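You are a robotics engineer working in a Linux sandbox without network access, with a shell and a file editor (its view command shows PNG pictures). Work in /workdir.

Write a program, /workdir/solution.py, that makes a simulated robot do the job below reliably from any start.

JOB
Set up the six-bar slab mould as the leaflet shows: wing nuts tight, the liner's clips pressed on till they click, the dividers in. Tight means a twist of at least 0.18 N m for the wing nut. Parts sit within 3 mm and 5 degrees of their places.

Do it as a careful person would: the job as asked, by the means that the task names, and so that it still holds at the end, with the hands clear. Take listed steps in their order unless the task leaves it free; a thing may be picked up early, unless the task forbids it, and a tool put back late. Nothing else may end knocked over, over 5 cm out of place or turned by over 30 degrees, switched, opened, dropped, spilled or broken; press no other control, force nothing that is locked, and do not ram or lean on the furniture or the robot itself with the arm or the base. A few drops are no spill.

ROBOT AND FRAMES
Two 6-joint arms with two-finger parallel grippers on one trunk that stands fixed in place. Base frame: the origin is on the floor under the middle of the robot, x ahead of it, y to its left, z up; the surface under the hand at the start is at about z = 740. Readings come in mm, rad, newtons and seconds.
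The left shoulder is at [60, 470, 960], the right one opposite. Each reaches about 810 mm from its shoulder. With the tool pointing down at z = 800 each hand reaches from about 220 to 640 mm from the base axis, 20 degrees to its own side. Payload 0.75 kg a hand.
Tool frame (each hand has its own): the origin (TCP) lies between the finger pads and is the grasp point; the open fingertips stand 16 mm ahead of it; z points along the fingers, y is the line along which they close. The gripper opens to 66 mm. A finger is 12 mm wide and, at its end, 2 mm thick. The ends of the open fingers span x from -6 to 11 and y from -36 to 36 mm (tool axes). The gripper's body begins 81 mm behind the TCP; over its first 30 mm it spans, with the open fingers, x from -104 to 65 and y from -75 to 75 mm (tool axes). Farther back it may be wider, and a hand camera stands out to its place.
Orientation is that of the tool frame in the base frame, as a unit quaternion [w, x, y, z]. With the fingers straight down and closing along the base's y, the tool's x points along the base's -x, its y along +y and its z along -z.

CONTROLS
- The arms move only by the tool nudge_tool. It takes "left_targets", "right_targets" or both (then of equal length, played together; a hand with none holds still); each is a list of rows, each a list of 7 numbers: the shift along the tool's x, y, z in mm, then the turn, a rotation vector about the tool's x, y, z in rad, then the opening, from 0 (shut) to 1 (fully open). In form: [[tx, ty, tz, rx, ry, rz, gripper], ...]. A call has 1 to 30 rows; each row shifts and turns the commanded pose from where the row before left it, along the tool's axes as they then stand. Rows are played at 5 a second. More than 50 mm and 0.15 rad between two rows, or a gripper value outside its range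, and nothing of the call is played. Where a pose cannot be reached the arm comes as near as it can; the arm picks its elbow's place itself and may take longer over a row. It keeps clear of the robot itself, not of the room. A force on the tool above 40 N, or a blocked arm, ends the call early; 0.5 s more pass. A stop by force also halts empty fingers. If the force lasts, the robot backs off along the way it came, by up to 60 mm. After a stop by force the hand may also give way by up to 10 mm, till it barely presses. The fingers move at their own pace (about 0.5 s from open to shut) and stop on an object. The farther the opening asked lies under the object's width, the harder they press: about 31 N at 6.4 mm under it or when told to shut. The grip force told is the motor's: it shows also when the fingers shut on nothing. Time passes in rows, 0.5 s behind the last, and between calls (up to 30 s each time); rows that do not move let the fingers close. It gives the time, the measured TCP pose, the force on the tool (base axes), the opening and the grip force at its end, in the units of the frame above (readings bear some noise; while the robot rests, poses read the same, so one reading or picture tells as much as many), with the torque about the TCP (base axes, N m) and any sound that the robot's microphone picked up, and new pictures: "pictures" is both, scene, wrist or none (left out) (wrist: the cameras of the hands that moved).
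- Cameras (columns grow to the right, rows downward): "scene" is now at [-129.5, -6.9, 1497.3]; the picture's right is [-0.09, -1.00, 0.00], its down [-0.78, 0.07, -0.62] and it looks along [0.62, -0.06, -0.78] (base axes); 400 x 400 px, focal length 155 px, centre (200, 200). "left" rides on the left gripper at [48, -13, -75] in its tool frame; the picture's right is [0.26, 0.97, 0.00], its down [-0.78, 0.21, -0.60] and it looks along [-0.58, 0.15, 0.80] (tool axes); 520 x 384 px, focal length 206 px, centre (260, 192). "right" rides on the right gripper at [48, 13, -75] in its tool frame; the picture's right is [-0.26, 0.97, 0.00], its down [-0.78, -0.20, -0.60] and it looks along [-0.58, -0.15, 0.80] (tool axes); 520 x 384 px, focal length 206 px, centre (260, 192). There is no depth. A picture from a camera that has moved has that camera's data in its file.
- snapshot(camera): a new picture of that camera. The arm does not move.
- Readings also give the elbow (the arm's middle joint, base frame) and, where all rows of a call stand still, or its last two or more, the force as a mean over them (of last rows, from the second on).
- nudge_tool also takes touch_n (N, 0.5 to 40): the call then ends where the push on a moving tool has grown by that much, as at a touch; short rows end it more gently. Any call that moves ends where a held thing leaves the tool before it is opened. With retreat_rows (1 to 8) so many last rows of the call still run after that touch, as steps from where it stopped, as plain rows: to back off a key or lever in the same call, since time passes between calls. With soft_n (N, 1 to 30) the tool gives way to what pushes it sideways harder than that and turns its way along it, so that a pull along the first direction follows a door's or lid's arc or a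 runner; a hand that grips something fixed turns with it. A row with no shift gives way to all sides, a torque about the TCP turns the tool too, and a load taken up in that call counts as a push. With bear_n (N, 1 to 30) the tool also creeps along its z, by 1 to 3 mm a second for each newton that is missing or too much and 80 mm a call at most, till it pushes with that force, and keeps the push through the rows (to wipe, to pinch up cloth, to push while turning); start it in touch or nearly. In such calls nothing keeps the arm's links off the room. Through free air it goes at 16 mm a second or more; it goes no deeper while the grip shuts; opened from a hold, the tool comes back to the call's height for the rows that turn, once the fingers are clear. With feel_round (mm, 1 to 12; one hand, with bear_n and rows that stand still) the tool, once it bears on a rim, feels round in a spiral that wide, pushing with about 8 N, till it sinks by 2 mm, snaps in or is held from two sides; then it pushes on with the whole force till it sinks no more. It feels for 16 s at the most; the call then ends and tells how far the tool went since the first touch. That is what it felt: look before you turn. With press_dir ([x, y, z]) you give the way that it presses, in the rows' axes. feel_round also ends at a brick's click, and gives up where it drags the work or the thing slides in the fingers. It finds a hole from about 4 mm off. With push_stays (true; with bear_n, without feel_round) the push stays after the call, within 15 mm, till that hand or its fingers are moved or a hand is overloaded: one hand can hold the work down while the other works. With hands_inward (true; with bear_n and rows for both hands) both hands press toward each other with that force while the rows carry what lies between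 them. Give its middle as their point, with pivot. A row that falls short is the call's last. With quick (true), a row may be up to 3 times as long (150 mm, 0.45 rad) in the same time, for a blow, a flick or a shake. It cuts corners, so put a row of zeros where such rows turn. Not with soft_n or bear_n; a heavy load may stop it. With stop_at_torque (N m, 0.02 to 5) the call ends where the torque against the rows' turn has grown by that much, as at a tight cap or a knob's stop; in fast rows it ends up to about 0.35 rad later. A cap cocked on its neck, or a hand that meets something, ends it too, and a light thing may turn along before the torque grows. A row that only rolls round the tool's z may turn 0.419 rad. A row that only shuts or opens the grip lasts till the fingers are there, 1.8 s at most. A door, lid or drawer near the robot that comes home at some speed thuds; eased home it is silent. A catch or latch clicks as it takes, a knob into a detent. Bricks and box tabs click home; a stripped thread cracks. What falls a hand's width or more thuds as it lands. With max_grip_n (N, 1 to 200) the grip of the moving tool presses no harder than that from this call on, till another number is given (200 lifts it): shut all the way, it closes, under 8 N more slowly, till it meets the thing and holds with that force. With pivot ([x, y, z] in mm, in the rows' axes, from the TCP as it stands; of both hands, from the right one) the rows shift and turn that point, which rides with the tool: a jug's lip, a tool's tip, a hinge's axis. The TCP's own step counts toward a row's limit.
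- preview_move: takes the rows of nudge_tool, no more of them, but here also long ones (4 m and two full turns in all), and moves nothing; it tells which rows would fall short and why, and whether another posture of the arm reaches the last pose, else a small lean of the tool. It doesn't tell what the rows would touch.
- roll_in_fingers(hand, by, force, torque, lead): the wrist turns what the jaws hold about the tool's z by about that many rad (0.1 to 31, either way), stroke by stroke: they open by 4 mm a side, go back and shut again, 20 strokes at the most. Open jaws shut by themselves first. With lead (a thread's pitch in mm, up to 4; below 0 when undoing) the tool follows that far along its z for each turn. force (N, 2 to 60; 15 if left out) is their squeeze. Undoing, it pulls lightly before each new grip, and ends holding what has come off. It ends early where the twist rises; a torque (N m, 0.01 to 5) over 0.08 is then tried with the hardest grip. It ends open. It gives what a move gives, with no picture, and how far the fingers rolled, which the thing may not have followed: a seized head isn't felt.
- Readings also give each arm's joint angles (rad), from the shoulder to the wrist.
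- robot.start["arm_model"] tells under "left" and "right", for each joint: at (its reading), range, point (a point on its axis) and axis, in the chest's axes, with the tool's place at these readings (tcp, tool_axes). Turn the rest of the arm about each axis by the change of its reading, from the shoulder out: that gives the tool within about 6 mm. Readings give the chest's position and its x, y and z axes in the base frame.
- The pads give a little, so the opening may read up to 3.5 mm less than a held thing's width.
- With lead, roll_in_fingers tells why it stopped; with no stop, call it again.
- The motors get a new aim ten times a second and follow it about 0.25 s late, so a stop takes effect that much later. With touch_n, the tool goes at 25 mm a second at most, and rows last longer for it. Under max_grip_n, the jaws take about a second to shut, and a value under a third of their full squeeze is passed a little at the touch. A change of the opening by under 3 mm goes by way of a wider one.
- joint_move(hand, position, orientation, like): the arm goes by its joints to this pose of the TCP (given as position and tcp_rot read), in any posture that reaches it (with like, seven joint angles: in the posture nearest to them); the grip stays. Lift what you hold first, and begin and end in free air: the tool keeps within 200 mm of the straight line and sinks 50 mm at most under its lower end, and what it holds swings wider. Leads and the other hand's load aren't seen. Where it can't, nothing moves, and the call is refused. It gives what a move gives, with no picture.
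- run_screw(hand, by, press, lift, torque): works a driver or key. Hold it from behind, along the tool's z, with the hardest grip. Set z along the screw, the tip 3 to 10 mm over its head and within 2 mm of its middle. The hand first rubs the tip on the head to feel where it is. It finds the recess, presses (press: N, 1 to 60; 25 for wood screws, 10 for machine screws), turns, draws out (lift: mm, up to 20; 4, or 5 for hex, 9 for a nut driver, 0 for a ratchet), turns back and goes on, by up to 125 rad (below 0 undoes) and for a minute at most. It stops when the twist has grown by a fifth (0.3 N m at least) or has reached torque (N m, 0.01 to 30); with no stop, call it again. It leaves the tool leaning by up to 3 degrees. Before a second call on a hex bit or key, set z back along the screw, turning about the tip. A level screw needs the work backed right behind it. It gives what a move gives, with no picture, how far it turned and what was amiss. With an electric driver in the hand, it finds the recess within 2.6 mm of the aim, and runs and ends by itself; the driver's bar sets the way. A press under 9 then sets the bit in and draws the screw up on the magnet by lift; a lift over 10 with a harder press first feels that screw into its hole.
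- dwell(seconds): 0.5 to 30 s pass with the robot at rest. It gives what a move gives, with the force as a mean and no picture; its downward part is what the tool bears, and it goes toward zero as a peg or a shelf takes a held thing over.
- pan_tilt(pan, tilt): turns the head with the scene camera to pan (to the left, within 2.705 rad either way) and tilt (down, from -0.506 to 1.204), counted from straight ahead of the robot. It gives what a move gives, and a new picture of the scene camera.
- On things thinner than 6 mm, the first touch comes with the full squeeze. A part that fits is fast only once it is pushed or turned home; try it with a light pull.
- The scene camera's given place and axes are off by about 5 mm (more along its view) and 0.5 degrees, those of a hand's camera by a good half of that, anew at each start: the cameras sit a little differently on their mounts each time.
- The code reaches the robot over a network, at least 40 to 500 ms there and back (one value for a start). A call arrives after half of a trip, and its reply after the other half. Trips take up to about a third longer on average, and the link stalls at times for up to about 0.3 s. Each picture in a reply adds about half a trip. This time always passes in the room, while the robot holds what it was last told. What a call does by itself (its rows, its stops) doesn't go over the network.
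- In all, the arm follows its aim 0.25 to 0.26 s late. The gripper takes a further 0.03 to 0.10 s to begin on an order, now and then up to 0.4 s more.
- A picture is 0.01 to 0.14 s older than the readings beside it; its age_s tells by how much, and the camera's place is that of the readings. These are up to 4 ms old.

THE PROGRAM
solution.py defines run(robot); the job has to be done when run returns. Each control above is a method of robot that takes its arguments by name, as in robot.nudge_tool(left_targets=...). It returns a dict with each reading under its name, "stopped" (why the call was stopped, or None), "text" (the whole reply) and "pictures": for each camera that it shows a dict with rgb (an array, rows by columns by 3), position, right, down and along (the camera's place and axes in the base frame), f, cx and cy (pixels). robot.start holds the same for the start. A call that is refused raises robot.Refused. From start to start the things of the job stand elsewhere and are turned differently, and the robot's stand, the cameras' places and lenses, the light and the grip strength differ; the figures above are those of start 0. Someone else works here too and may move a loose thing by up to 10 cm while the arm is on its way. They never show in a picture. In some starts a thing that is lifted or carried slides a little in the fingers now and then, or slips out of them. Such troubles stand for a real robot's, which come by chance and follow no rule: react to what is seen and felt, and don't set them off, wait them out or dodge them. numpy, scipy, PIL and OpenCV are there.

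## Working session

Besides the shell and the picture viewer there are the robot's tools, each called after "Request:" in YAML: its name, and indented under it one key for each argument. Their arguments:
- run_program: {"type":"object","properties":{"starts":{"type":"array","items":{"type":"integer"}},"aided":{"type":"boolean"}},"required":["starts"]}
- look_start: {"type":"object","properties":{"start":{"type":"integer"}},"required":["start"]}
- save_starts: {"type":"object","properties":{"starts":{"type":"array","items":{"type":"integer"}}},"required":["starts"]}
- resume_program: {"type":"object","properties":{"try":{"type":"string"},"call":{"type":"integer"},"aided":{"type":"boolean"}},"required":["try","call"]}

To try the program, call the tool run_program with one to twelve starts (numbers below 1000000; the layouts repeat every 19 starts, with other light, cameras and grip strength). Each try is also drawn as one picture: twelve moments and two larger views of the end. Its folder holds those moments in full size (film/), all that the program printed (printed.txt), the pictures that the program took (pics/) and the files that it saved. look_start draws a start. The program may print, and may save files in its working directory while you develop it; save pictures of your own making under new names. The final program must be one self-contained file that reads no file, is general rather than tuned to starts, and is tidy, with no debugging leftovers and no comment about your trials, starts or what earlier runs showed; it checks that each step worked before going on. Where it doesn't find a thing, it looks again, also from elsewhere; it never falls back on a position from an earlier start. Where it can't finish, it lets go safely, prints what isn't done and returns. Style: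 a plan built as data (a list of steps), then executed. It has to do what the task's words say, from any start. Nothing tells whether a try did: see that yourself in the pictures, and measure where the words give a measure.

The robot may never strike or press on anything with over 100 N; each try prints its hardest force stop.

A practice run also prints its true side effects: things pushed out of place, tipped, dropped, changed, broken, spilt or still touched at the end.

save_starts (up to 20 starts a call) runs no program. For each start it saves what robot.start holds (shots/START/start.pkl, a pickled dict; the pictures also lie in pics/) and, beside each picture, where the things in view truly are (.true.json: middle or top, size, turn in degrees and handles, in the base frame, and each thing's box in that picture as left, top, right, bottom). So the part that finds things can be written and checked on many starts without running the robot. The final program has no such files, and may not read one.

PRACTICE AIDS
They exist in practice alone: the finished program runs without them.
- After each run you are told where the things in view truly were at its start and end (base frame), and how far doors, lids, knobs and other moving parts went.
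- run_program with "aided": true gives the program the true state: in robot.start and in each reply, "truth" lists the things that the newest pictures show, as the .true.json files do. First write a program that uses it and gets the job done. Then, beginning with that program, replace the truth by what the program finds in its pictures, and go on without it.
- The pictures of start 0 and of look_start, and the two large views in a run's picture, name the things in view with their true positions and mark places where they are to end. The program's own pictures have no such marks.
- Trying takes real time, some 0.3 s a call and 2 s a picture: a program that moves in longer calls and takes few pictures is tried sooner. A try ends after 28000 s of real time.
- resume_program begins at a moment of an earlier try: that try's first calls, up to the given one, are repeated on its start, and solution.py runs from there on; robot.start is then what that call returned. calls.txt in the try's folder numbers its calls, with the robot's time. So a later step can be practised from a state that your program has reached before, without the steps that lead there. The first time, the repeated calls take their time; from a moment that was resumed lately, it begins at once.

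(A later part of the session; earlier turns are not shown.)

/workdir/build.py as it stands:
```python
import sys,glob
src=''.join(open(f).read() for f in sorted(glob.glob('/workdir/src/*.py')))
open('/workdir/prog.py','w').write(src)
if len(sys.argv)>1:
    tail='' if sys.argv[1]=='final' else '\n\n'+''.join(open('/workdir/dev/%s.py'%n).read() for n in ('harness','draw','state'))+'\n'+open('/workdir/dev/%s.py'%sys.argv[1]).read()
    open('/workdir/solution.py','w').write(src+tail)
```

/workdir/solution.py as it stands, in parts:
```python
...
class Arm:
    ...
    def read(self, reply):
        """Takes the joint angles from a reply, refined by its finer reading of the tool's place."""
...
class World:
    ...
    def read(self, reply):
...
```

```bash
cd /workdir && sed -n 321,620p src/i_*.py
```

```text
        self.world.loosen(part, in_part_axes(SLIPPED / 4, part.place))
        self.go_near(arm, self.over_goal(arm, move.early), self.over_goal(arm, step.entry + 20), look=True)

    def second_eye(self, step, move):
        """Has the other hand watch the held part go in, if there is room for it."""
        lowest = self.over_goal(move.arm, move.early)
        target = apply(move.pose, foot_points(step.kind, move.pose)).mean(0) + step.entry * Z
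        self.eyes[1:] = filter(None, [self.watch(move.arm, target, [lowest, lowest @ BACK_OFF])])
        note('watcher', len(self.eyes))

    def enter(self, step, move):
        """Lowers the held part into the mouth of its seat."""
        arm, dip = move.arm, 9 if step.kind is CLIP else 7
        self.approach(step, move)
        for attempt in range(5):
            if attempt == (0 if step.kind in PLATES else 1):
                self.second_eye(step, move)
            self.align(step.entry + 4, 1.0 if step.kind is CLIP else 1.2)
            self.glide(arm, [self.over_goal(arm, step.entry - dip)], step=3, rest=1)
            if self.depth(arm.held) < step.entry - dip / 2:
                return
            self.stir(arm, step.entry - dip, 2.0)
            if self.depth(arm.held) < step.entry - dip / 2:
                return
        raise Trouble('the %s does not go in' % step.kind.name)

    def height_of(self, part):
        """How far a part that was left in its seat stands proud of it, by sight; infinite if it is not there."""
        self.world.put(part, self.mould() @ part.goal, about_middle(part.kind, self.mould() @ part.goal, SETTLING))
        part.slack = about_middle(part.kind, part.pose, SLID if part.kind is CLIP else JAMMED)
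        sightings = part.sightings
        for eye in self.eyes:
            self.look(eye)
        if part.sightings == sightings:
            self.circle(part.middle, (200, 250), 35, 2)
        note('left at', self.misfit(part)[[0, 3]], part.misses, truth_of(ROBOT, part.kind, part.middle))
        part.slack = None
        return np.inf if part.sightings == sightings else np.abs(self.misfit(part)[:, 2]).max()

    def press_down(self, part, force):
        """Presses on the higher end of a part with the tips of shut fingers."""
        shape, goal = part.kind.shape, self.mould() @ part.goal
        top = goal[2, 3] + LINER_FLOOR if part.kind is LINER else apply(goal, shape.points)[:, 2].max()
        spot = settled(goal, top) @ shift(np.clip(20 * part.pose[2, 0], -0.5, 0.5) * shape.high[0])
        move = Planner(self.world, part).press(spot)
        if move is None:
            raise Trouble('no hand can press on the %s' % part.kind.name)
        arm, proud = move.arm, max(self.misfit(part)[:, 2].max(), 0)
        self.go_near(arm, move.tool, shift(z=proud + 25 + 55 * (part.kind is LINER)) @ move.tool, grip=0, look=True)
        self.glide(arm, [shift(z=proud + 3) @ move.tool, move.tool], step=5)
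        self.play(arm, [arm.solve(move.tool, arm.joints)[0]] * 3, push=np.linspace(0, force, 4)[1:], rest=2)
        self.glide(arm, [shift(z=12) @ move.tool, shift(z=40 + 40 * (part.kind is LINER)) @ move.tool])
        self.play(arm, [None], grip=FULL_OPENING)
        self.eyes = [arm]

    def leave(self, part):
        """Lets a part go in its seat, and presses on it till it is all the way down and, if it is a clip, has clicked."""
        if part.holder:
            self.release(part.holder, SETTLING)
        for force in (12, 22, 32, None):
            proud = self.height_of(part)
            if np.isinf(proud):
                self.world.lose(part)
                raise Trouble('the %s is not in its place' % part.kind.name)
            if self.clicked if part.kind is CLIP else proud < 2.2:
                self.world.put(part, self.mould() @ part.goal, about_middle(part.kind, part.pose, SEATED))
                part.seated, self.clicked = True, False
                self.world.jolt()
                return part
            if force:
                self.press_down(part, force)
        part.refusals += 1
        raise Trouble('the %s does not go all the way down' % part.kind.name)

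    def in_seat(self, step):
        """The part that is in the seat of this step without being home, if there is one and pressing may yet help."""
        leeway, patience = ((5, 25), 2) if step.kind is CLIP else (5, 1)
        for part, goal in product(self.loose(step), self.seat_of(step).goals[:len(step.kind.twins)]):
            misfit = apply(part.pose, part.kind.shape.points) - apply(goal, part.kind.shape.points)
            if not part.holder and part.refusals < patience and (np.abs(misfit[:, :2]) < leeway).all() and (
                    misfit[:, 2].min() < step.entry - 6):
                part.goal = inverse(self.mould()) @ goal
                return part
        return None

    def insert(self, step):
        self.guide = next((part for part in self.world.parts if part.seated and part.kind is step.guide), self.base)
        part = self.in_seat(step)
        if not part:
            move = self.bring(step)
            arm, part, caught = move.arm, move.arm.held, max(step.entry - 22, move.early)
            self.enter(step, move)
            self.glide(arm, [self.over_goal(arm, caught)], step=5, rest=1)
            if self.depth(part) > (caught + step.entry) / 2:
                raise Trouble('the %s sticks in the mouth of its seat' % part.kind.name)
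            self.glide(arm, [self.over_goal(arm, move.early - 1)], step=8, rest=1)
            note('down', self.misfit(part)[[0, 3]])
        return self.leave(part)

    def clip_on(self, step):
        self.guide, seat = self.base, self.seat_of(step)
        clip = self.in_seat(step)
        if clip and self.clicked:
            return self.leave(clip)
        if clip:
            self.take_hold(clip, seat)
        else:
            move = self.bring(step)
            clip = move.arm.held
            self.enter(step, move)
        self.snap_on(clip.holder)
        clip.goal = min((inverse(self.mould()) @ goal for goal in seat.goals[:2]), key=lambda goal: np.abs(goal - clip.goal).sum())
        return self.leave(clip)

    def take_hold(self, clip, seat):
        """Grasps a clip that is on the wall already."""
        moves = Planner(self.world, clip, self.shunned).placings(seat, self.world.arms, grasps_of(CLIP))
        moves = cheapest([move for move in moves if move.pose[1, 0] * clip.pose[1, 0] > 0])
        if not moves:
            clip.refusals += 1
            raise Trouble('no hand can take hold of the clip')
        grasp = Grasp(inverse(self.mould() @ clip.goal) @ moves[0].tool, moves[0].grasp.width, 0)
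        self.close_on(clip, Move(moves[0].arm, grasp, clip.pose, 0))
        self.eyes = [clip.holder]

    def snap_on(self, arm):
        """Presses the held clip down; till it clicks it is slid to and fro along the wall, and pressed again."""
        def offset():
            return (arm.held.middle - apply(self.mould() @ arm.held.goal, CLIP.shape.centre))[1]
        for force in (9, 16):
            if not self.clicked:
                self.glide(arm, [self.over_goal(arm, 0)], step=4, push=force, rest=2)
                note('press', force, offset(), self.misfit(arm.held)[[0, 3]], self.clicked, truth_of(ROBOT, CLIP, arm.held.middle))
        askew = arm.held.goal[2, 2] < 0.998  # so it cannot click before it is let go
        for target in [(0, 1.5, -1.5)[arm.held.refusals % 3]] if askew else -np.sign(offset()) * np.array([3, -3, 5.5, -5.5, 0]):
            side, lead = np.sign(target - offset()), 2.5
            while not self.clicked and side * (target - offset()) > 0.7 and lead < 14:
                before = offset()
                self.glide(arm, [shift(y=before + side * lead) @ self.over_goal(arm, 0)], rest=1)
                self.play(arm, [arm.joints], push=14, rest=2)
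                lead += 2 * (side * (offset() - before) < 1)
                note('slide', float(target), lead, offset(), self.clicked, truth_of(ROBOT, CLIP, arm.held.middle))

    def on_stud(self, step):
        """The nut that sits on the stud of this step already, if one does."""
        for nut in self.loose(step):
            x, y, height = apply(inverse(self.mould()), nut.pose[:3, 3]) - step.place[:3]
            if not nut.holder and np.hypot(x, y) < 2.5 and height < step.entry + 1 and nut.pose[2, 2] > 0.98:
                nut.goal, nut.seated = shift(*step.place[:3]), True
                return nut
        return None

    def start_nut(self, step):
        """Turns a nut on the tip of its stud, till a light pull shows that the thread has caught."""
        self.guide = self.base
        nut = self.on_stud(step)
        if nut:
            return nut
        move = self.bring(step)
        arm, nut = move.arm, move.arm.held
        self.approach(step, move)
        first, last = (nut.goal @ turn(2, s * START_TWIST) for s in BOTH)
        for attempt in range(5):
            if attempt == 1:
                self.second_eye(step, move)
            nut.goal = first
            self.align(step.entry + 3, 0.9)
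            self.glide(arm, [self.over_goal(arm, step.entry - 1)], step=2, rest=1)
            nut.goal = last
            self.glide(arm, [self.over_goal(arm, step.entry - 1)], push=6, rest=1)
            pressed = nut.middle[2]
            self.glide(arm, [self.over_goal(arm, step.entry + 5)], step=2, push=-2.5, rest=1)
            note('pull', nut.middle[2] - pressed, pressed, self.misfit(nut).mean(0))
            if nut.middle[2] - pressed < 4 and norm(self.misfit(nut).mean(0)[:2]) < 3:
                self.glide(arm, [self.over_goal(arm, step.entry - 1)], step=4)
                self.release(arm, ON_STUD)
                nut.place, nut.seated = shift(z=step.entry - 2) @ self.mould() @ nut.goal, True
                return nut
            self.world.loosen(nut, in_part_axes(SLIPPED, nut.place))
        raise Trouble('the thread of the wing nut does not catch')

    def fork(self, arm, seat, lean, height, back=0.0):
        """The posture with the open fingers to both sides of the hub of a nut that is `height` above its seat."""
        away = seat - arm.base[:3, 3]
        tips, wings = max(height + 5, 3.5 + 12.7 * np.sin(lean)), height + 11
        tool = (frame(None, seat + wings * Z) @ turn(2, np.arctan2(away[1], away[0])) @ turn(1, np.pi - lean)
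                @ shift(z=(wings - tips) / np.cos(lean) - 16 - back))
        return arm.solve(tool)

    def see_nut(self, nut, views):
        """Finds by sight how a nut sits on its stud; returns its pose."""
        for _ in range(2):
            seat, others = self.mould() @ nut.goal, self.world.things([nut])
            fits = [fit_shape(views, NUT.shape, shift(z=height) @ seat @ turn(2, yaw * DEGREE), spread((1, 1, 2), (1, 1, 12)), others)
                    for yaw in range(0, 180, 30) for height in (1, 5)]
            fit = max(filter(None, fits), key=lambda fit: fit.share, default=None)
            note('nut', fit and fit.share * 100, fit and fit.count, fit and fit.pose[:3, 3] - seat[:3, 3], fit and heading(fit.pose) / DEGREE, truth_of(ROBOT, NUT, nut.middle))
            if fit and fit.share > 0.6:
                return fit.pose
            views = self.circle(nut.middle, (130, 170), 35, 2)
        self.world.lose(nut)
        raise Trouble('the wing nut does not show on its stud')

    def wring(self, arm, posture):
        """Rolls the wrist on in small steps while the twist is high; tells whether it has become that of a tight nut."""
        start = arm.side * arm.joints[5] / DEGREE
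        for step in range(1, 9):
            with suppress(Trouble):  # the wings prise at the fingers, which can pass for a grip being lost
                self.play(arm, rolled(arm, posture, [start - 6 * step]), rest=2)
            note('wring', arm.twist * 100, arm.joints[5] / DEGREE)
            if abs(arm.twist) > TIGHT or step > 2 and abs(arm.twist) < 0.2:
                break
        return abs(arm.twist) > TIGHT

    def stroke(self, arm, posture, step):
        """Rolls the wrist to the end of a stroke, unless the nut becomes tight on the way; tells whether it did."""
        for _ in range(5):
            if arm.aim is None:
                with suppress(Trouble):
                    self.sync(arm, np.r_[posture[:5], arm.joints[5]])
                continue
            met = self.roll(arm, arm.side * STROKE_END * DEGREE, step, 0.3)
            note('roll', arm.twist * 100, met, arm.joints[5] / DEGREE, arm.tool()[:3, 3] - arm.tool(posture)[:3, 3])
            if (met or abs(arm.twist) > 0.25) and self.wring(arm, posture):
                return True
            if arm.side * arm.joints[5] < (STROKE_END + 15) * DEGREE:
                return False
        raise Trouble('the wing nut does not turn freely')

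    def run_down(self, arm, nut, lean):
        """Turns a nut by half turns, with the fingers as a fork round its hub, till it is tight."""
        seat, back = apply(self.mould(), nut.goal[:3, 3]), []
        high = self.fork(arm, seat, lean, 6, FORK_LIFT)[0]
        begin = min(range(-60, 120, 3), key=lambda roll: abs(np.sin(heading(arm.tool(rolled(arm, high, [roll])[0])) - heading(nut.pose))))
        self.travel(arm, rolled(arm, high, [begin])[0], grip=FORK_GAP)
        for _ in range(int((nut.pose[2, 3] - seat[2]) / HALF_PITCH) + 7):
            height = nut.pose[2, 3] - seat[2]
            low, middle, high = (self.fork(arm, seat, lean, height, lift)[0] for lift in (0, FORK_LIFT / 2, FORK_LIFT))
            down, path = rolled(arm, low, [begin]), back + rolled(arm, middle, [begin])
            for lead_in in (path, []):
                self.play(arm, lead_in + down + [None, None] + down, grip=FORK_GAP)
                before = (arm.tool() - arm.tool(low))[:3, 3]
                note('stroke', float(height), before, seat - apply(self.mould(), nut.goal[:3, 3]))
                if before[2] > 7:
                    raise Trouble('the fingers do not get round the wing nut')
                arm.trim(down[0])
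                if norm(before) < 3:
                    break
            arm.grip = 14.5 + 5.5 * np.sin(lean)
            tight = self.stroke(arm, low, 0.41 if height > 1.2 else 0.2)
            after = (arm.tool() - arm.tool(low))[:3, 3]
            if norm(after[:2]) > 7:
                raise Trouble('the fingers have strayed from the wing nut')
            if tight:
                return
            free = arm.side * arm.joints[5] / DEGREE + FORK_PLAY
            back = rolled(arm, low, (free - FORK_PLAY / 2, free)) + rolled(arm, middle, [free]) + rolled(
                arm, high, np.linspace(free, free + 180, 9))
            begin = free + 180
            seat[:2] += 0.12 * (before + after)[:2]  # the nut swings the soft hand round its true axis
            nut.place = shift(z=-min(height, HALF_PITCH)) @ nut.place
        raise Trouble('the wing nut does not come down')

    def tighten(self, step):
        self.guide, seat = self.base, apply(self.base.pose, step.place[:3])
        nut = min((part for part in self.world.parts if part.kind is NUT and part.seated), key=lambda part: norm(part.middle - seat))
        arm, lean = min(product(self.world.arms, np.arange(0, 40, 2) * DEGREE),
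                        key=lambda choice: self.fork(choice[0], seat, choice[1], 3)[1] + (choice[1] / (14 * DEGREE)) ** 2)
        above, level = self.fork(arm, seat, lean, 6, FORK_LIFT + 10)[0], nut.pose[2, 3]
        note('fork', arm.name, lean / DEGREE)
        view = self.travel(arm, np.r_[above[:5], 0], grip=FULL_OPENING, look=True)
        self.world.put(nut, settled(self.see_nut(nut, [view]), level), ON_STUD)
        self.run_down(arm, nut, lean)
        self.let_go(arm, FORK_GAP + 10)
        self.world.jolt()
        pose = self.see_nut(nut, self.circle(nut.middle, (130, 170), 60, 1))
        self.world.put(nut, settled(pose, np.clip(pose[2, 3], seat[2], seat[2] + 6)), ON_STUD)
        if pose[2, 3] > seat[2] + 3:
            raise Trouble('the wing nut is not down yet')
        return nut

    def review(self, _):
        """Looks at the finished mould: every part has to show in its place."""
        sightings = {part: part.sightings for part in self.world.parts if part.seated}
        self.circle(self.base.middle, (230, 280), 25, 3)
        for part, before in sightings.items():
            if part.sightings == before:
                self.circle(part.middle, (140, 180), 35, 3)
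            note('review', part.kind.name, part.sightings - before, np.abs(self.misfit(part)).max(0), part.misses, truth_of(ROBOT, part.kind, part.middle))
            if part.sightings == before and part is not self.base:
                self.world.lose(part)
                raise Trouble('the %s does not show in its place' % part.kind.name)
            if part.kind is CLIP and self.clicks < STOCK[CLIP]:
                self.press_down(part, 22)
                self.clicked = False
        if self.clicks < STOCK[CLIP]:
            raise Trouble('a clip has come off')
```

```bash
cd /workdir && nproc && free -g | head -2 && echo "{None:{'cap':1900,'give':4}}" > skip.txt && python3 build.py full && python3 -c "import ast;ast.parse(open('solution.py').read())" && cp -r src src_044 && cat lg.sh
```

```text
2
               total        used        free      shared  buff/cache   available
Mem:               3           0           3           0           0           3
for d in runs/$1*; do echo $d; sed 's/stops so far: [0-9]*, the hardest at [0-9]* N *|* *//; s/; the commanded pose is now.*//' $d/log.txt | grep -v 'found\|wring\|^      play\|!! [0-9]* [a-z_]* *$' | sed 's/np.float64//g; s/array//g; s/\(\.[0-9]\)[0-9]\{5,\}/\1/g' | grep -v "${2:-zzzz}" | cut -c1-${3:-150}; done
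```

Request:
run_program:
  starts: [38,45,43,49]
  aided: true

```text
start 38: the program ran to its end; ended at 1986 s after 924 calls; force stops 0; side effects: none; picture: runs/044_start38/film.png
truly, at the start (base frame, mm): long wall middle [482.0, 115.0, 780.0], turned 0.0 degrees; end wall middle [552.0, 230.0, 780.0], turned 0.0 degrees; long wall middle [603.0, 361.0, 771.0], turned 172.0 degrees; end wall middle [552.0, 290.0, 780.0], turned 0.0 degrees; small liner middle [584.0, -451.0, 780.0], turned -159.0 degrees; long divider middle [447.0, -380.0, 780.0], turned -90.0 degrees; short divider middle [402.0, -380.0, 780.0], turned -90.0 degrees; short divider middle [357.0, -380.0, 780.0], turned -90.0 degrees; wing nut middle [295.0, 356.0, 749.0], turned 29.0 degrees; wing nut middle [292.0, 166.0, 749.0], turned -96.0 degrees; liner clip middle [335.0, 257.0, 763.0], turned -168.0 degrees; liner clip middle [312.0, 72.0, 759.0], turned 20.0 degrees; liner clip middle [339.0, -275.0, 759.0], turned 85.0 degrees; liner clip middle [346.0, -212.0, 763.0], turned 142.0 degrees; slab mould board middle [482.0, -80.0, 755.0], turned -90.0 degrees; mould base middle [522.0, -80.0, 791.0], turned -90.0 degrees
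truly, at the end (base frame, mm): long wall middle [595.0, -80.0, 794.0], turned 90.0 degrees; end wall middle [521.0, 21.0, 794.0], turned 0.0 degrees; long wall middle [447.0, -80.0, 794.0], turned -90.0 degrees; end wall middle [521.0, -181.0, 794.0], turned -180.0 degrees; small liner middle [584.0, -451.0, 780.0], turned -159.0 degrees; long divider middle [447.0, -380.0, 780.0], turned -90.0 degrees; short divider middle [402.0, -380.0, 780.0], turned -90.0 degrees; short divider middle [357.0, -380.0, 780.0], turned -90.0 degrees; wing nut middle [596.0, 48.0, 837.0], turned 116.0 degrees; wing nut middle [595.0, -208.0, 835.0], turned -169.0 degrees; wing nut middle [447.0, -207.0, 835.0], turned 21.0 degrees; liner clip middle [335.0, 257.0, 763.0], turned -168.0 degrees; liner clip middle [311.0, 72.0, 759.0], turned 18.0 degrees; liner clip middle [339.0, -275.0, 759.0], turned 85.0 degrees; liner clip middle [596.0, -17.0, 824.0], turned -90.0 degrees; mould base middle [521.0, -79.0, 791.0], turned -90.0 degrees
gave up tighten the far left wing nut
gave up put in the liner
gave up press on the far right clip
cut t=1985

start 45: the program ran to its end; ended at 1941 s after 1053 calls; force stops 0; side effects: none; picture: runs/044_start45/film.png
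truly, at the start (base frame, mm): long wall middle [532.0, 215.0, 780.0], turned 0.0 degrees; end wall middle [602.0, 330.0, 780.0], turned 0.0 degrees; long wall middle [532.0, 270.0, 780.0], turned 0.0 degrees; end wall middle [602.0, 390.0, 780.0], turned 0.0 degrees; small liner middle [677.0, -330.0, 780.0], turned -134.0 degrees; long divider middle [497.0, -280.0, 780.0], turned -90.0 degrees; short divider middle [452.0, -280.0, 780.0], turned -90.0 degrees; short divider middle [407.0, -280.0, 780.0], turned -90.0 degrees; wing nut middle [356.0, 376.0, 749.0], turned 91.0 degrees; wing nut middle [544.0, 424.0, 758.0], turned 147.0 degrees; wing nut middle [586.0, 525.0, 749.0], turned -141.0 degrees; wing nut middle [644.0, 430.0, 758.0], turned -169.0 degrees; liner clip middle [354.0, 109.0, 754.0], turned 10.0 degrees; liner clip middle [366.0, -118.0, 759.0], turned -90.0 degrees; liner clip middle [355.0, -232.0, 754.0], turned 7.0 degrees; liner clip middle [438.0, 140.0, 763.0], turned -3.0 degrees
truly, at the end (base frame, mm): long wall middle [646.0, 19.0, 794.0], turned -90.0 degrees; end wall middle [573.0, 120.0, 794.0], turned 0.0 degrees; long wall middle [498.0, 20.0, 794.0], turned -90.0 degrees; end wall middle [571.0, -82.0, 794.0], turned 179.0 degrees; small liner middle [677.0, -330.0, 780.0], turned -134.0 degrees; long divider middle [497.0, -280.0, 780.0], turned -90.0 degrees; short divider middle [452.0, -280.0, 780.0], turned -90.0 degrees; short divider middle [407.0, -280.0, 780.0], turned -90.0 degrees; wing nut middle [647.0, 147.0, 835.0], turned -26.0 degrees; wing nut middle [646.0, -109.0, 837.0], turned 26.0 degrees; wing nut middle [498.0, -108.0, 835.0], turned 7.0 degrees; liner clip middle [644.0, -39.0, 824.0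], turned -91.0 degrees; liner clip middle [497.0, -50.0, 824.0], turned 89.0 degrees; liner clip middle [355.0, -232.0, 754.0], turned 7.0 degrees; liner clip middle [646.0, 79.0, 824.0], turned 90.0 degrees; slab mould board middle [532.0, 20.0, 755.0], turned -90.0 degrees
gave up tighten the far left wing nut
gave up tighten the far right wing nut
gave up put in the liner
gave up press on the far right clip
gave up press on the far left clip
cut t=1941

start 43: the program ran to its end; ended at 1965 s after 1135 calls; force stops 0; side effects: none; picture: runs/044_start43/film.png
truly, at the start (base frame, mm): long wall middle [482.0, 215.0, 780.0], turned 0.0 degrees; end wall middle [552.0, 330.0, 780.0], turned 0.0 degrees; long wall middle [482.0, 270.0, 780.0], turned 0.0 degrees; end wall middle [552.0, 390.0, 780.0], turned 0.0 degrees; small liner middle [629.0, -352.0, 780.0], turned 17.0 degrees; long divider middle [447.0, -280.0, 780.0], turned -90.0 degrees; short divider middle [402.0, -280.0, 780.0], turned -90.0 degrees; short divider middle [357.0, -280.0, 780.0], turned -90.0 degrees; wing nut middle [478.0, 444.0, 758.0], turned 150.0 degrees; wing nut middle [602.0, 427.0, 758.0], turned -101.0 degrees; wing nut middle [356.0, 322.0, 758.0], turned -135.0 degrees; liner clip middle [306.0, 394.0, 754.0], turned 110.0 degrees; liner clip middle [388.0, 159.0, 763.0], turned -21.0 degrees; liner clip middle [417.0, 317.0, 763.0], turned 53.0 degrees; liner clip middle [307.0, -89.0, 754.0], turned 66.0 degrees; slab mould board middle [482.0, 20.0, 755.0], turned -90.0 degrees
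truly, at the end (base frame, mm): long wall middle [448.0, 19.0, 794.0], turned -90.0 degrees; end wall middle [522.0, 120.0, 794.0], turned 0.0 degrees; long wall middle [595.0, 20.0, 794.0], turned -90.0 degrees; end wall middle [522.0, -81.0, 794.0], turned -180.0 degrees; small liner middle [629.0, -352.0, 780.0], turned 17.0 degrees; long divider middle [447.0, -280.0, 780.0], turned -90.0 degrees; short divider middle [402.0, -280.0, 780.0], turned -90.0 degrees; short divider middle [357.0, -280.0, 780.0], turned -90.0 degrees; wing nut middle [447.0, 148.0, 835.0], turned 34.0 degrees; wing nut middle [448.0, -108.0, 835.0], turned 94.0 degrees; liner clip middle [592.0, 82.0, 824.0], turned -90.0 degrees; liner clip middle [388.0, 159.0, 763.0], turned -21.0 degrees; liner clip middle [448.0, -41.0, 824.0], turned 91.0 degrees; liner clip middle [596.0, -39.0, 824.0], turned -90.0 degrees; slab mould board middle [482.0, 20.0, 755.0], turned -90.0 degrees; mould base middle [522.0, 20.0, 791.0], turned -90.0 degrees
gave up put in the liner
gave up press on the far right clip
gave up press on the far left clip
cut t=1965

start 49: the program ran to its end; ended at 1956 s after 1097 calls; force stops 0; side effects: none; picture: runs/044_start49/film.png
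truly, at the start (base frame, mm): long wall middle [482.0, 215.0, 780.0], turned 0.0 degrees; end wall middle [552.0, 330.0, 780.0], turned 0.0 degrees; long wall middle [482.0, 270.0, 780.0], turned 0.0 degrees; end wall middle [552.0, 390.0, 780.0], turned 0.0 degrees; small liner middle [559.0, -302.0, 780.0], turned -73.0 degrees; long divider middle [447.0, -280.0, 780.0], turned -90.0 degrees; short divider middle [402.0, -280.0, 780.0], turned -90.0 degrees; short divider middle [357.0, -280.0, 780.0], turned -90.0 degrees; wing nut middle [385.0, 350.0, 758.0], turned 167.0 degrees; wing nut middle [428.0, 431.0, 758.0], turned -115.0 degrees; wing nut middle [323.0, 457.0, 749.0], turned 12.0 degrees; liner clip middle [346.0, -144.0, 763.0], turned 12.0 degrees; liner clip middle [356.0, 135.0, 763.0], turned -61.0 degrees; liner clip middle [297.0, -282.0, 754.0], turned -77.0 degrees; liner clip middle [300.0, -56.0, 754.0], turned 110.0 degrees; slab mould board middle [482.0, 20.0, 755.0], turned -90.0 degrees
truly, at the end (base frame, mm): long wall middle [448.0, 20.0, 794.0], turned -90.0 degrees; end wall middle [522.0, 121.0, 794.0], turned 0.0 degrees; long wall middle [596.0, 20.0, 794.0], turned -90.0 degrees; end wall middle [523.0, -81.0, 794.0], turned -180.0 degrees; small liner middle [559.0, -302.0, 780.0], turned -73.0 degrees; long divider middle [447.0, -280.0, 780.0], turned -90.0 degrees; short divider middle [402.0, -280.0, 780.0], turned -90.0 degrees; short divider middle [357.0, -280.0, 780.0], turned -90.0 degrees; wing nut middle [595.0, 149.0, 835.0], turned -46.0 degrees; wing nut middle [447.0, 148.0, 835.0], turned -180.0 degrees; wing nut middle [596.0, -107.0, 835.0], turned 161.0 degrees; wing nut middle [448.0, -108.0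, 835.0], turned 118.0 degrees; liner clip middle [595.0, -39.0, 824.0], turned 90.0 degrees; liner clip middle [593.0, 83.0, 824.0], turned -90.0 degrees; liner clip middle [447.0, -44.0, 824.0], turned 91.0 degrees; liner clip middle [300.0, -56.0, 754.0], turned 110.0 degrees
gave up put in the liner
gave up press on the far right clip
gave up press on the far left clip
cut t=1955
```

```bash
cd /workdir && for s in 38 45 43 49; do echo == $s; grep -h 'STEP\|TROUBLE\|GIVEN' runs/044_start$s/log.txt | cut -c1-150; done
```

```text
== 38
STEP find the parts [0 0s cpu 1]
STEP put on the far long wall [29 80s cpu 25]
STEP put on the near long wall [76 200s cpu 40]
STEP put in the right end wall [105 259s cpu 51]
STEP put in the left end wall [139 332s cpu 66]
STEP start the near left wing nut [163 378s cpu 72]
STEP tighten the near left wing nut [185 431s cpu 79]
STEP start the near right wing nut [222 546s cpu 81]
STEP tighten the near right wing nut [252 622s cpu 93]
STEP start the far left wing nut [286 732s cpu 94]
STEP tighten the far left wing nut [303 774s cpu 99]
TROUBLE tighten the far left wing nut: the fingers have strayed from the wing nut
STEP tighten the far left wing nut [311 794s cpu 99]
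TROUBLE tighten the far left wing nut: the fingers have strayed from the wing nut
STEP tighten the far left wing nut [325 833s cpu 100]
TROUBLE tighten the far left wing nut: the fingers have strayed from the wing nut
STEP tighten the far left wing nut [333 852s cpu 101]
TROUBLE tighten the far left wing nut: the fingers have strayed from the wing nut
STEP tighten the far left wing nut [343 878s cpu 102]
GIVEN UP tighten the far left wing nut
STEP start the far right wing nut [345 885s cpu 102]
STEP tighten the far right wing nut [374 959s cpu 109]
STEP put in the liner [407 1068s cpu 110]
TROUBLE put in the liner: no liner can be brought to its place
STEP put in the liner [429 1147s cpu 117]
TROUBLE put in the liner: no liner can be brought to its place
STEP put in the liner [451 1221s cpu 123]
TROUBLE put in the liner: the right arm finds no free way
STEP put in the liner [451 1221s cpu 125]
TROUBLE put in the liner: the right arm finds no free way
STEP put in the liner [451 1221s cpu 127]
GIVEN UP put in the liner
STEP press on the far right clip [453 1228s cpu 127]
TROUBLE press on the far right clip: the clip does not go all the way down
STEP press on the far right clip [526 1365s cpu 148]
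TROUBLE press on the far right clip: the clip does not go all the way down
STEP press on the far right clip [590 1462s cpu 152]
TROUBLE press on the far right clip: the clip does not go all the way down
STEP press on the far right clip [664 1578s cpu 160]
TROUBLE press on the far right clip: the clip does not go all the way down
STEP press on the far right clip [732 1681s cpu 164]
GIVEN UP press on the far right clip
STEP press on the far left clip [734 1687s cpu 164]
TROUBLE press on the far left clip: the clip does not go all the way down
STEP press on the far left clip [807 1802s cpu 172]
TROUBLE press on the far left clip: the clip does not go all the way down
STEP press on the far left clip [861 1886s cpu 175]
TROUBLE press on the far left clip: the clip does not go all the way down
STEP press on the far left clip [924 1985s cpu 181]
== 45
STEP find the parts [0 0s cpu 1]
TROUBLE find the parts: the hand cameras do not find the board
STEP find the parts [29 76s cpu 7]
STEP put on the far long wall [56 146s cpu 31]
STEP put on the near long wall [98 250s cpu 46]
STEP put in the right end wall [119 286s cpu 53]
STEP put in the left end wall [155 360s cpu 69]
STEP start the near left wing nut [188 405s cpu 75]
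STEP tighten the near left wing nut [204 438s cpu 80]
STEP start the near right wing nut [239 545s cpu 82]
STEP tighten the near right wing nut [270 617s cpu 94]
STEP start the far left wing nut [305 722s cpu 95]
STEP tighten the far left wing nut [340 785s cpu 105]
TROUBLE tighten the far left wing nut: the fingers have strayed from the wing nut
STEP tighten the far left wing nut [348 803s cpu 105]
TROUBLE tighten the far left wing nut: the fingers have strayed from the wing nut
STEP tighten the far left wing nut [371 872s cpu 107]
TROUBLE tighten the far left wing nut: the fingers have strayed from the wing nut
STEP tighten the far left wing nut [385 909s cpu 108]
TROUBLE tighten the far left wing nut: the fingers have strayed from the wing nut
STEP tighten the far left wing nut [393 929s cpu 109]
GIVEN UP tighten the far left wing nut
STEP start the far right wing nut [395 934s cpu 109]
STEP tighten the far right wing nut [422 990s cpu 114]
TROUBLE tighten the far right wing nut: the fingers do not get round the wing nut
STEP tighten the far right wing nut [437 1022s cpu 114]
TROUBLE tighten the far right wing nut: the fingers have strayed from the wing nut
STEP tighten the far right wing nut [443 1036s cpu 115]
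TROUBLE tighten the far right wing nut: the fingers have strayed from the wing nut
STEP tighten the far right wing nut [455 1062s cpu 116]
TROUBLE tighten the far right wing nut: the fingers have strayed from the wing nut
STEP tighten the far right wing nut [468 1091s cpu 117]
GIVEN UP tighten the far right wing nut
STEP put in the liner [470 1095s cpu 117]
TROUBLE put in the liner: the right arm finds no free way
STEP put in the liner [470 1095s cpu 119]
TROUBLE put in the liner: the right arm finds no free way
STEP put in the liner [470 1095s cpu 120]
TROUBLE put in the liner: the right arm finds no free way
STEP put in the liner [470 1095s cpu 122]
TROUBLE put in the liner: the right arm finds no free way
STEP put in the liner [470 1095s cpu 123]
GIVEN UP put in the liner
STEP press on the far right clip [472 1103s cpu 123]
TROUBLE press on the far right clip: the clip does not go all the way down
STEP press on the far right clip [543 1221s cpu 141]
TROUBLE press on the far right clip: the clip does not go all the way down
STEP press on the far right clip [605 1302s cpu 145]
TROUBLE press on the far right clip: the clip does not go all the way down
STEP press on the far right clip [670 1390s cpu 151]
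TROUBLE press on the far right clip: the clip does not go all the way down
STEP press on the far right clip [736 1477s cpu 155]
GIVEN UP press on the far right clip
STEP press on the far left clip [738 1482s cpu 155]
TROUBLE press on the far left clip: the clip does not go all the way down
STEP press on the far left clip [805 1590s cpu 168]
TROUBLE press on the far left clip: the clip does not go all the way down
STEP press on the far left clip [863 1666s cpu 173]
TROUBLE press on the far left clip: the clip does not go all the way down
STEP press on the far left clip [930 1754s cpu 178]
TROUBLE press on the far left clip: the clip does not go all the way down
STEP press on the far left clip [984 1825s cpu 182]
GIVEN UP press on the far left clip
STEP press on the near right clip [986 1830s cpu 182]
TROUBLE press on the near right clip: the clip does not go all the way down
STEP press on the near right clip [1053 1941s cpu 196]
== 43
STEP find the parts [0 0s cpu 1]
STEP put on the far long wall [29 74s cpu 25]
STEP put on the near long wall [62 152s cpu 37]
STEP put in the right end wall [88 196s cpu 47]
TROUBLE put in the right end wall: the end wall slipped out of the fingers
STEP put in the right end wall [108 247s cpu 60]
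STEP put in the left end wall [143 296s cpu 69]
STEP start the near left wing nut [174 336s cpu 75]
STEP tighten the near left wing nut [191 372s cpu 84]
STEP start the near right wing nut [224 473s cpu 85]
STEP tighten the near right wing nut [243 517s cpu 92]
STEP start the far left wing nut [280 630s cpu 94]
STEP tighten the far left wing nut [313 684s cpu 99]
STEP start the far right wing nut [346 786s cpu 101]
TROUBLE start the far right wing nut: the wing nut slipped out of the fingers
STEP start the far right wing nut [356 810s cpu 106]
STEP tighten the far right wing nut [387 870s cpu 112]
TROUBLE tighten the far right wing nut: the fingers have strayed from the wing nut
STEP tighten the far right wing nut [395 887s cpu 112]
STEP put in the liner [435 1000s cpu 114]
TROUBLE put in the liner: no liner can be brought to its place
STEP put in the liner [457 1071s cpu 121]
TROUBLE put in the liner: the right arm finds no free way
STEP put in the liner [457 1071s cpu 122]
TROUBLE put in the liner: the right arm finds no free way
STEP put in the liner [457 1071s cpu 124]
TROUBLE put in the liner: the right arm finds no free way
STEP put in the liner [457 1071s cpu 126]
GIVEN UP put in the liner
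STEP press on the far right clip [459 1081s cpu 126]
TROUBLE press on the far right clip: the clip does not go all the way down
STEP press on the far right clip [531 1187s cpu 140]
TROUBLE press on the far right clip: the clip does not go all the way down
STEP press on the far right clip [589 1258s cpu 143]
TROUBLE press on the far right clip: the clip does not go all the way down
STEP press on the far right clip [656 1339s cpu 147]
TROUBLE press on the far right clip: the clip does not go all the way down
STEP press on the far right clip [718 1413s cpu 150]
GIVEN UP press on the far right clip
STEP press on the far left clip [720 1418s cpu 150]
TROUBLE press on the far left clip: the clip does not go all the way down
STEP press on the far left clip [795 1520s cpu 162]
TROUBLE press on the far left clip: the clip does not go all the way down
STEP press on the far left clip [857 1595s cpu 165]
TROUBLE press on the far left clip: the clip does not go all the way down
STEP press on the far left clip [928 1683s cpu 171]
TROUBLE press on the far left clip: the clip does not go all the way down
STEP press on the far left clip [992 1762s cpu 175]
GIVEN UP press on the far left clip
STEP press on the near right clip [994 1767s cpu 175]
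TROUBLE press on the near right clip: the clip does not go all the way down
STEP press on the near right clip [1075 1886s cpu 188]
TROUBLE press on the near right clip: the clip does not go all the way down
STEP press on the near right clip [1135 1965s cpu 193]
== 49
STEP find the parts [0 0s cpu 1]
TROUBLE find the parts: the hand cameras do not find the board
STEP find the parts [29 83s cpu 14]
STEP put on the far long wall [56 154s cpu 43]
STEP put on the near long wall [89 237s cpu 57]
STEP put in the right end wall [111 274s cpu 65]
STEP put in the left end wall [171 378s cpu 86]
STEP start the near left wing nut [197 413s cpu 90]
STEP tighten the near left wing nut [220 463s cpu 99]
STEP start the near right wing nut [255 571s cpu 101]
STEP tighten the near right wing nut [273 610s cpu 107]
STEP start the far left wing nut [308 718s cpu 109]
STEP tighten the far left wing nut [330 764s cpu 116]
STEP start the far right wing nut [368 874s cpu 118]
STEP tighten the far right wing nut [397 936s cpu 125]
TROUBLE tighten the far right wing nut: the fingers have strayed from the wing nut
STEP tighten the far right wing nut [430 1039s cpu 126]
TROUBLE tighten the far right wing nut: the fingers have strayed from the wing nut
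STEP tighten the far right wing nut [458 1095s cpu 126]
STEP put in the liner [474 1125s cpu 128]
TROUBLE put in the liner: the right arm finds no free way
STEP put in the liner [474 1125s cpu 130]
TROUBLE put in the liner: the right arm finds no free way
STEP put in the liner [474 1125s cpu 131]
TROUBLE put in the liner: the right arm finds no free way
STEP put in the liner [474 1125s cpu 133]
TROUBLE put in the liner: the right arm finds no free way
STEP put in the liner [474 1125s cpu 134]
GIVEN UP put in the liner
STEP press on the far right clip [476 1137s cpu 134]
TROUBLE press on the far right clip: the clip does not go all the way down
STEP press on the far right clip [555 1248s cpu 149]
TROUBLE press on the far right clip: the clip does not go all the way down
STEP press on the far right clip [615 1322s cpu 152]
TROUBLE press on the far right clip: the clip does not go all the way down
STEP press on the far right clip [681 1405s cpu 157]
TROUBLE press on the far right clip: the clip does not go all the way down
STEP press on the far right clip [743 1481s cpu 161]
GIVEN UP press on the far right clip
STEP press on the far left clip [745 1485s cpu 161]
TROUBLE press on the far left clip: the clip does not go all the way down
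STEP press on the far left clip [824 1595s cpu 173]
TROUBLE press on the far left clip: the clip does not go all the way down
STEP press on the far left clip [896 1683s cpu 178]
TROUBLE press on the far left clip: the clip does not go all the way down
STEP press on the far left clip [961 1769s cpu 184]
TROUBLE press on the far left clip: the clip does not go all the way down
STEP press on the far left clip [1027 1849s cpu 188]
GIVEN UP press on the far left clip
STEP press on the near right clip [1029 1854s cpu 188]
TROUBLE press on the near right clip: the clip does not go all the way down
STEP press on the near right clip [1097 1955s cpu 203]
```

```bash
cd /workdir && for s in 38 45 43 49; do stat -c '%y %n' runs/044_start$s/state_000.pkl runs/044_start$s/log.txt runs/044_start$s/film.png; done; cat dev/harness.py dev/state.py; cat u7.py u8.py
```

```text
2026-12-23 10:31:42.659804704 +0000 runs/044_start38/state_000.pkl
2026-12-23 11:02:27.159792054 +0000 runs/044_start38/log.txt
1970-01-01 00:00:00.000000000 +0000 runs/044_start38/film.png
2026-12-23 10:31:42.563777566 +0000 runs/044_start45/state_000.pkl
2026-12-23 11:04:25.027797026 +0000 runs/044_start45/log.txt
1970-01-01 00:00:00.000000000 +0000 runs/044_start45/film.png
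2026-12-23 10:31:42.559946283 +0000 runs/044_start43/state_000.pkl
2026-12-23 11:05:00.927798540 +0000 runs/044_start43/log.txt
1970-01-01 00:00:00.000000000 +0000 runs/044_start43/film.png
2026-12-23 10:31:42.732002676 +0000 runs/044_start49/state_000.pkl
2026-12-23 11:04:43.687797813 +0000 runs/044_start49/log.txt
1970-01-01 00:00:00.000000000 +0000 runs/044_start49/film.png
import pickle, time, os, sys, traceback
np.set_printoptions(precision=2, suppress=True, linewidth=220)
LOG = open("log.txt", "a", buffering=1)
import builtins
def say(*a): builtins.print(*a, file=LOG)
class Rec:
    """dev wrapper: counts calls, keeps replies"""
    def __init__(s, robot, calls=0, keep=False):
        s._r = robot; s.start = robot.start; s.Refused = robot.Refused; s.calls = calls; s.keep = keep; s.log = []; s.last = robot.start
        s.truth = robot.start.get('truth'); s.lastname = None; s.info = {}; s.pics = 0; s.time = robot.start.get('time', 0)
    def __getattr__(s, name):
        f = getattr(s._r, name)
        def call(**kw):
            r = f(**kw); s.calls += 1; s.lastname = name; s.time = r.get('time', s.time); s.pics += len(r.get('pictures') or {})
            if 'left_position' in r: s.last = r; s.moved = s.calls
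            if r.get('truth'): s.truth = r['truth']
            if s.keep: s.log.append((name, kw, r))
            L = [l for l in r.get('text', '').split('\n') if l.strip() and not l.startswith(('time:', 'left_', 'right_', 'chest', 'head pan', 'left joints allow', 'right joints allow', 'truth', 'picture', 'stops so far'))]
            if L and name != 'snapshot': say('   !!', s.calls, name, ' | '.join(L)[:400])
            return r
        return call
import io, hashlib
KINDLIST = [BOARD, BASE, EMPTY_NEST, LONG_WALL, END_WALL, NUT, LINER, CLIP, LONG_DIVIDER, SHORT_DIVIDER]
CLASSES = dict(World=World, Arm=Arm, Part=Part, Grasp=Grasp)
class P(pickle.Pickler):
    def persistent_id(s, o):
        if isinstance(o, Kind): return ('k', KINDLIST.index(o))
        if isinstance(o, type) and o in CLASSES.values(): return ('c', o.__name__)
class U(pickle.Unpickler):
    def persistent_load(s, p): return KINDLIST[p[1]] if p[0] == 'k' else CLASSES[p[1]]
import glob
def startno(): return int(os.getcwd().split('start')[-1].split('_')[0])
def checkpoint(robot, world, label, extra=None):
    os.makedirs('/workdir/states', exist_ok=True); r = robot.last
    name = '/workdir/states/%d_%.1f_%s.pkl' % (startno(), r['time'], '_'.join('%.1f' % v for v in list(r['left_position']) + list(r['right_position'])))
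    with open(name, 'wb') as f: P(f).dump((world, robot.moved, extra, robot.info))
    say('CHECKPOINT', label, 'call', robot.moved, 't %.0f' % robot.time)
def restore(robot):
    r = robot.start; here = np.r_[r['time'], r['left_position'], r['right_position']]
    F = sorted(glob.glob('/workdir/states/%d_*.pkl' % startno()), key=lambda f: norm(np.array(os.path.basename(f)[:-4].split('_')[1:], float) - here))
    say('restored', F[0], here)
    world, robot.calls, extra, robot.info = U(open(F[0], 'rb')).load(); return world, extra
BOARDS = [(482,-80),(532,-30),(482,20),(532,-30),(432,-30),(482,20),(482,20),(532,20),(482,20),(482,20),(532,20),(482,20),(432,-30),(482,20),(482,-30),(432,70),(482,-30),(482,-80),(482,20)]
KINDS = {'long wall':LONG_WALL,'end wall':END_WALL,'small liner':LINER,'long divider':LONG_DIVIDER,'short divider':SHORT_DIVIDER,'wing nut':NUT,'liner clip':CLIP,'mould base':BASE}
def layout(): return int(os.getcwd().split('start')[-1].split('_')[0]) % 19
def truth_of(robot, kind, near):
    ts = [(np.array(t['centre']) - [*BOARDS[layout()], 749], t['yaw'], t['tilt']) for t in robot.truth or [] if KINDS.get(t['name']) is kind]
    return min(ts, key=lambda t: norm(t[0] - near), default=None)
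def add_truth(world):
    for t in pickle.load(open('/workdir/truth.pkl', 'rb'))[layout()]:
        k = KINDS.get(t['name'])
        if k and k is not BASE:
            T = frame(None, t['c']) @ turn(2, t['yaw'] * DEGREE) @ frame(None, -k.shape.centre)
            if k is LONG_WALL and t['tilt'] > 80: T = frame(None, t['c']) @ turn(2, t['yaw'] * DEGREE) @ turn(0, np.pi / 2) @ shift(z=-31)
            world.add(k, T, spread((1.5, 1.5, 1), (1 + t['tilt'] % 90 * .7,) * 2 + (2,)))
ROBOT = None
def note(*a, trim=False):
    say('  [%d %.0fs]' % (ROBOT.calls, ROBOT.time), *[' '.join(str(np.round(x, 2 if np.shape(x) == (6,) else 1)).split()) if isinstance(x, (np.ndarray, float)) else x for x in a])
SHOTS = [0]
def spy(on=True):
    """saves an overlay of every absorbed view"""
    ab = World.absorb
    def absorb(s, arm, picture):
        v = ab(s, arm, picture); os.makedirs('o', exist_ok=True); SHOTS[0] += 1
        pickle.dump((ROBOT.calls, arm.name, v.camera, v.focal, np.median(arm.tints, 0), np.packbits(v.hidden > 0), [(KINDLIST.index(p.kind), p.pose, p.holder and p.holder.name, p.goal is not None) for p in [s.board] + s.parts], arm.tool(), arm.opening), open('views.pkl', 'ab'))
        cv2.imwrite('o/%03d_%s.jpg' % (ROBOT.calls, arm.name), draw(v, s.things(), 2, mask=False)); return v
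    World.absorb = absorb
    op = Mover.play
    def play(s, arm, path, *a, **k):
        q0 = arm.joints
        try: return op(s, arm, path, *a, **k)
        finally:
            t = [p for p in path if p is not None]
            if t:
                e = arm.joints - t[-1]
                pickle.dump((arm.name, ROBOT.calls, q0, np.array(t), arm.aim, arm.joints, arm.weight(t[-1]), arm.held and arm.held.kind.name, sys._getframe(2).f_code.co_name), open('plays.pkl', 'ab'))
                if VERBOSE or np.abs(e).max() > 0.04: say('      play', ROBOT.calls, arm.name, len(path), 'e', (e * 1e3).round(0), 'w %.1f' % arm.opening, *((t[-1],) if np.abs(e).max() > 0.06 else ()))
    Mover.play = play
VERBOSE = 0
from dv import *
from u8 import desc,world
for s in eval(sys.argv[1]):
    print('== layout',s,BOARDS[s]); w,f=world(s)
    for st in PLAN:
        if not st.kind or st.name.startswith('tighten'): continue
        t0=time.time(); seat=f.seat_of(st); c=[(Planner(w,p).way(seat),p) for p in w.parts if p.kind is st.kind and not p.seated]; ok=[x for x in c if x[0]]
        if not ok: print('  ',st.name,'NO WAY',[(p.middle.round(),len(Planner(w,p).picks())) for _,p in c]); p=c[0][1]; p.place=seat.goals[0]; p.seated=True; continue
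        (cost,take,stop,pl),p=min(ok,key=lambda x:x[0][0]); m=p.middle.round(); p.place=pl.pose; p.seated=True
        if len(sys.argv)<3 or cost>float(sys.argv[2]): print('  %-19s %4.1f'%(st.name[6:],cost),m,desc(take),'|',stop and '%s t%d %s'%(stop.pose[:3,3].round(),np.degrees(np.arccos(stop.pose[2,2])),desc(stop)),'|',desc(pl),'%d/%d %.1fs'%(len(ok),len(c),time.time()-t0))
from dv import *
def desc(m):
    T=m.tool; q,c=m.arm.solve(T); g=m.grasp.pose; return '%s w%d x%+d ln%d az%d cam%+.1f c%.1f e%d'%(m.arm.name[0],m.grasp.width,g[0,3]+16*g[0,2],np.degrees(np.arccos(-T[2,2])),np.degrees(np.arctan2(T[1,2],T[0,2])),T[2,0],m.cost,m.early)
def world(s):
    d=pickle.load(open(f'shots/{s}/start.pkl','rb')); w=World(d,shift(*BOARDS[s],749)); w.surveyed=True; f=Fitter(None,w)
    for t in truths(s):
        if t['name'] in KINDS:
            T=truepose(t)
            if t['name']=='long wall' and t['tilt']>80: T=frame(None,t['c'])@turn(2,t['yaw']*DEGREE)@turn(0,np.pi/2)@shift(z=-31)
            elif t['tilt']>3:
                k=KINDS[t['name']]; fs=find(views(s),k,w.things(),t['c'][:2,None]+(-25,25),1); 
                T=identify(views(s),k,fs[0].pose,w.things(),1).pose; print('   odd',t['name'],t['tilt'],np.degrees(np.arccos(T[2,2])).round())
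            w.add(KINDS[t['name']],T,spread(1,1))
    return w,f
```

```bash
cd /workdir && sed -n '/STEP tighten the far left/,/STEP start the far right/p' runs/044_start38/log.txt | cut -c1-220 | head -70; sed -n '/STEP find/,/STEP put on the far/p' runs/044_start45/log.txt | cut -c1-200 | head -60
```

```text
STEP tighten the far left wing nut [303 774s cpu 99]
  [303 774s] fork left 28.0
  [304 777s] nut 90.8 129 [-0. 0.7 6.7] 113.5 (array([113., 129.,  91.]), 115.0, 0)
  [306 781s] stroke 6.0 [ 0.4 -0.3 1.7] [0. 0. 0.]
  [307 783s] roll -7.7 False -112.5 [-2.6 -0.7 1.1]
  [308 787s] stroke 5.5 [-0.6 -0.9 1.8] [-0.3 -0.1 0. ]
  [309 791s] roll -12.8 False -112.3 [-8.8 -7. -1.5]
TROUBLE tighten the far left wing nut: the fingers have strayed from the wing nut
STEP tighten the far left wing nut [311 794s cpu 99]
  [311 794s] fork left 28.0
  [312 797s] nut 91.0 131 [0.4 0.3 6.8] -58.2 (array([115., 128.,  91.]), 122.0, 0)
  [314 802s] stroke 5.5 [ 0. -0.9 1.6] [0. 0. 0.]
  [315 803s] roll -11.0 False -112.4 [-0.9 0.5 0.7]
  [316 808s] stroke 5.0 [ 0.9 -0.6 1.7] [-0.1 -0. 0. ]
  [317 811s] roll -6.9 False -112.9 [ 1.1 4.3 -0.6]
  [318 815s] stroke 4.5 [1.2 1.7 5.7] [0.1 0.4 0. ]
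  [319 817s] stroke 4.5 [-0.4 0.4 -3.4] [0.1 0.4 0. ]
  [320 820s] roll -9.3 False -112.5 [ 2. 3.6 -2.8]
  [321 825s] stroke 4.0 [1.5 2.7 2. ] [0.3 0.9 0. ]
  [322 827s] stroke 4.0 [-0.4 1. -0.3] [0.3 0.9 0. ]
  [323 830s] roll -11.8 False -112.5 [ -6.8 -11.1 7.6]
TROUBLE tighten the far left wing nut: the fingers have strayed from the wing nut
STEP tighten the far left wing nut [325 833s cpu 100]
  [325 833s] fork left 28.0
  [326 836s] nut 91.6 131 [0.6 0. 4.9] -57.6 (array([115., 128.,  90.]), -58.0, 0)
  [328 840s] stroke 4.0 [-0.4 -1.6 -0.7] [0. 0. 0.]
  [329 842s] roll -3.4 False -112.4 [ 0.6 2. -1.6]
  [330 846s] stroke 3.5 [0.9 1.4 0.7] [0. 0.1 0. ]
  [331 849s] roll -10.7 False -111.9 [ -6.8 -10.1 7.7]
TROUBLE tighten the far left wing nut: the fingers have strayed from the wing nut
STEP tighten the far left wing nut [333 852s cpu 101]
  [333 852s] fork left 28.0
  [334 855s] nut 86.8 134 [-0.5 0.8 5.3] -61.1 (array([115., 128.,  89.]), 119.0, 0)
  [336 859s] stroke 3.5 [-0.6 -0.2 2.3] [0. 0. 0.]
  [337 861s] roll -14.2 False -112.0 [-2.5 0.2 1.5]
  [338 865s] stroke 3.0 [-1.6 -1.6 -0. ] [-0.4 0. 0. ]
  [339 868s] roll -10.1 False -112.0 [-2.3 -1. 1.1]
  [340 873s] stroke 2.5 [-1.2 -0. -2.4] [-0.8 -0.3 0. ]
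  [341 876s] roll -9.1 False -111.7 [-5.8 -7.9 6.5]
TROUBLE tighten the far left wing nut: the fingers have strayed from the wing nut
STEP tighten the far left wing nut [343 878s cpu 102]
GIVEN UP tighten the far left wing nut
STEP start the far right wing nut [345 885s cpu 102]
STEP find the parts [0 0s cpu 1]
  [5 7s] board [-8. 76.]
TROUBLE find the parts: the hand cameras do not find the board
STEP find the parts [29 76s cpu 7]
  [32 80s] board [4. 4.]
  [56 146s] found long wall 84.5 [ -0.2 195.3 30.8] 0.2
  [56 146s] found long wall 63.2 [ -0.2 250.5 30.1] 0.2
  [56 146s] found end wall 75.0 [ 69.8 310.6 30.5] 0.3
  [56 146s] found end wall 71.9 [ 69.9 370.6 30.3] 0.1
  [56 146s] found liner 90.3 [ 145.6 -350.4 30.3] 179.3
  [56 146s] found long divider 86.3 [ -35.1 -300.3 30.2] 0.3
  [56 146s] found short divider 88.7 [ -80.3 -300.3 30.6] 0.1
  [56 146s] found short divider 76.7 [-125.3 -300.4 30.8] 0.2
  [56 146s] found clip 78.2 [-94.2 120.2 14.3] 3.5
  [56 146s] found clip 76.8 [-177.7 -252.1 4.8] 2.6
  [56 146s] found clip 75.0 [-166.3 -138.5 8.4] 18.2
  [56 146s] found clip 69.0 [-178.8 89.3 4.6] 3.7
  [56 146s] found wing nut 91.1 [111.1 411.4 10.8] 5.0
  [56 146s] found wing nut 86.3 [-176.4 356.4 0.1] 1.5
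  [56 146s] found wing nut 84.2 [ 11.8 404.7 8.6] 1.0
  [56 146s] found wing nut 78.2 [ 54.1 506. -1.1] 2.8
STEP put on the far long wall [56 146s cpu 31]
```

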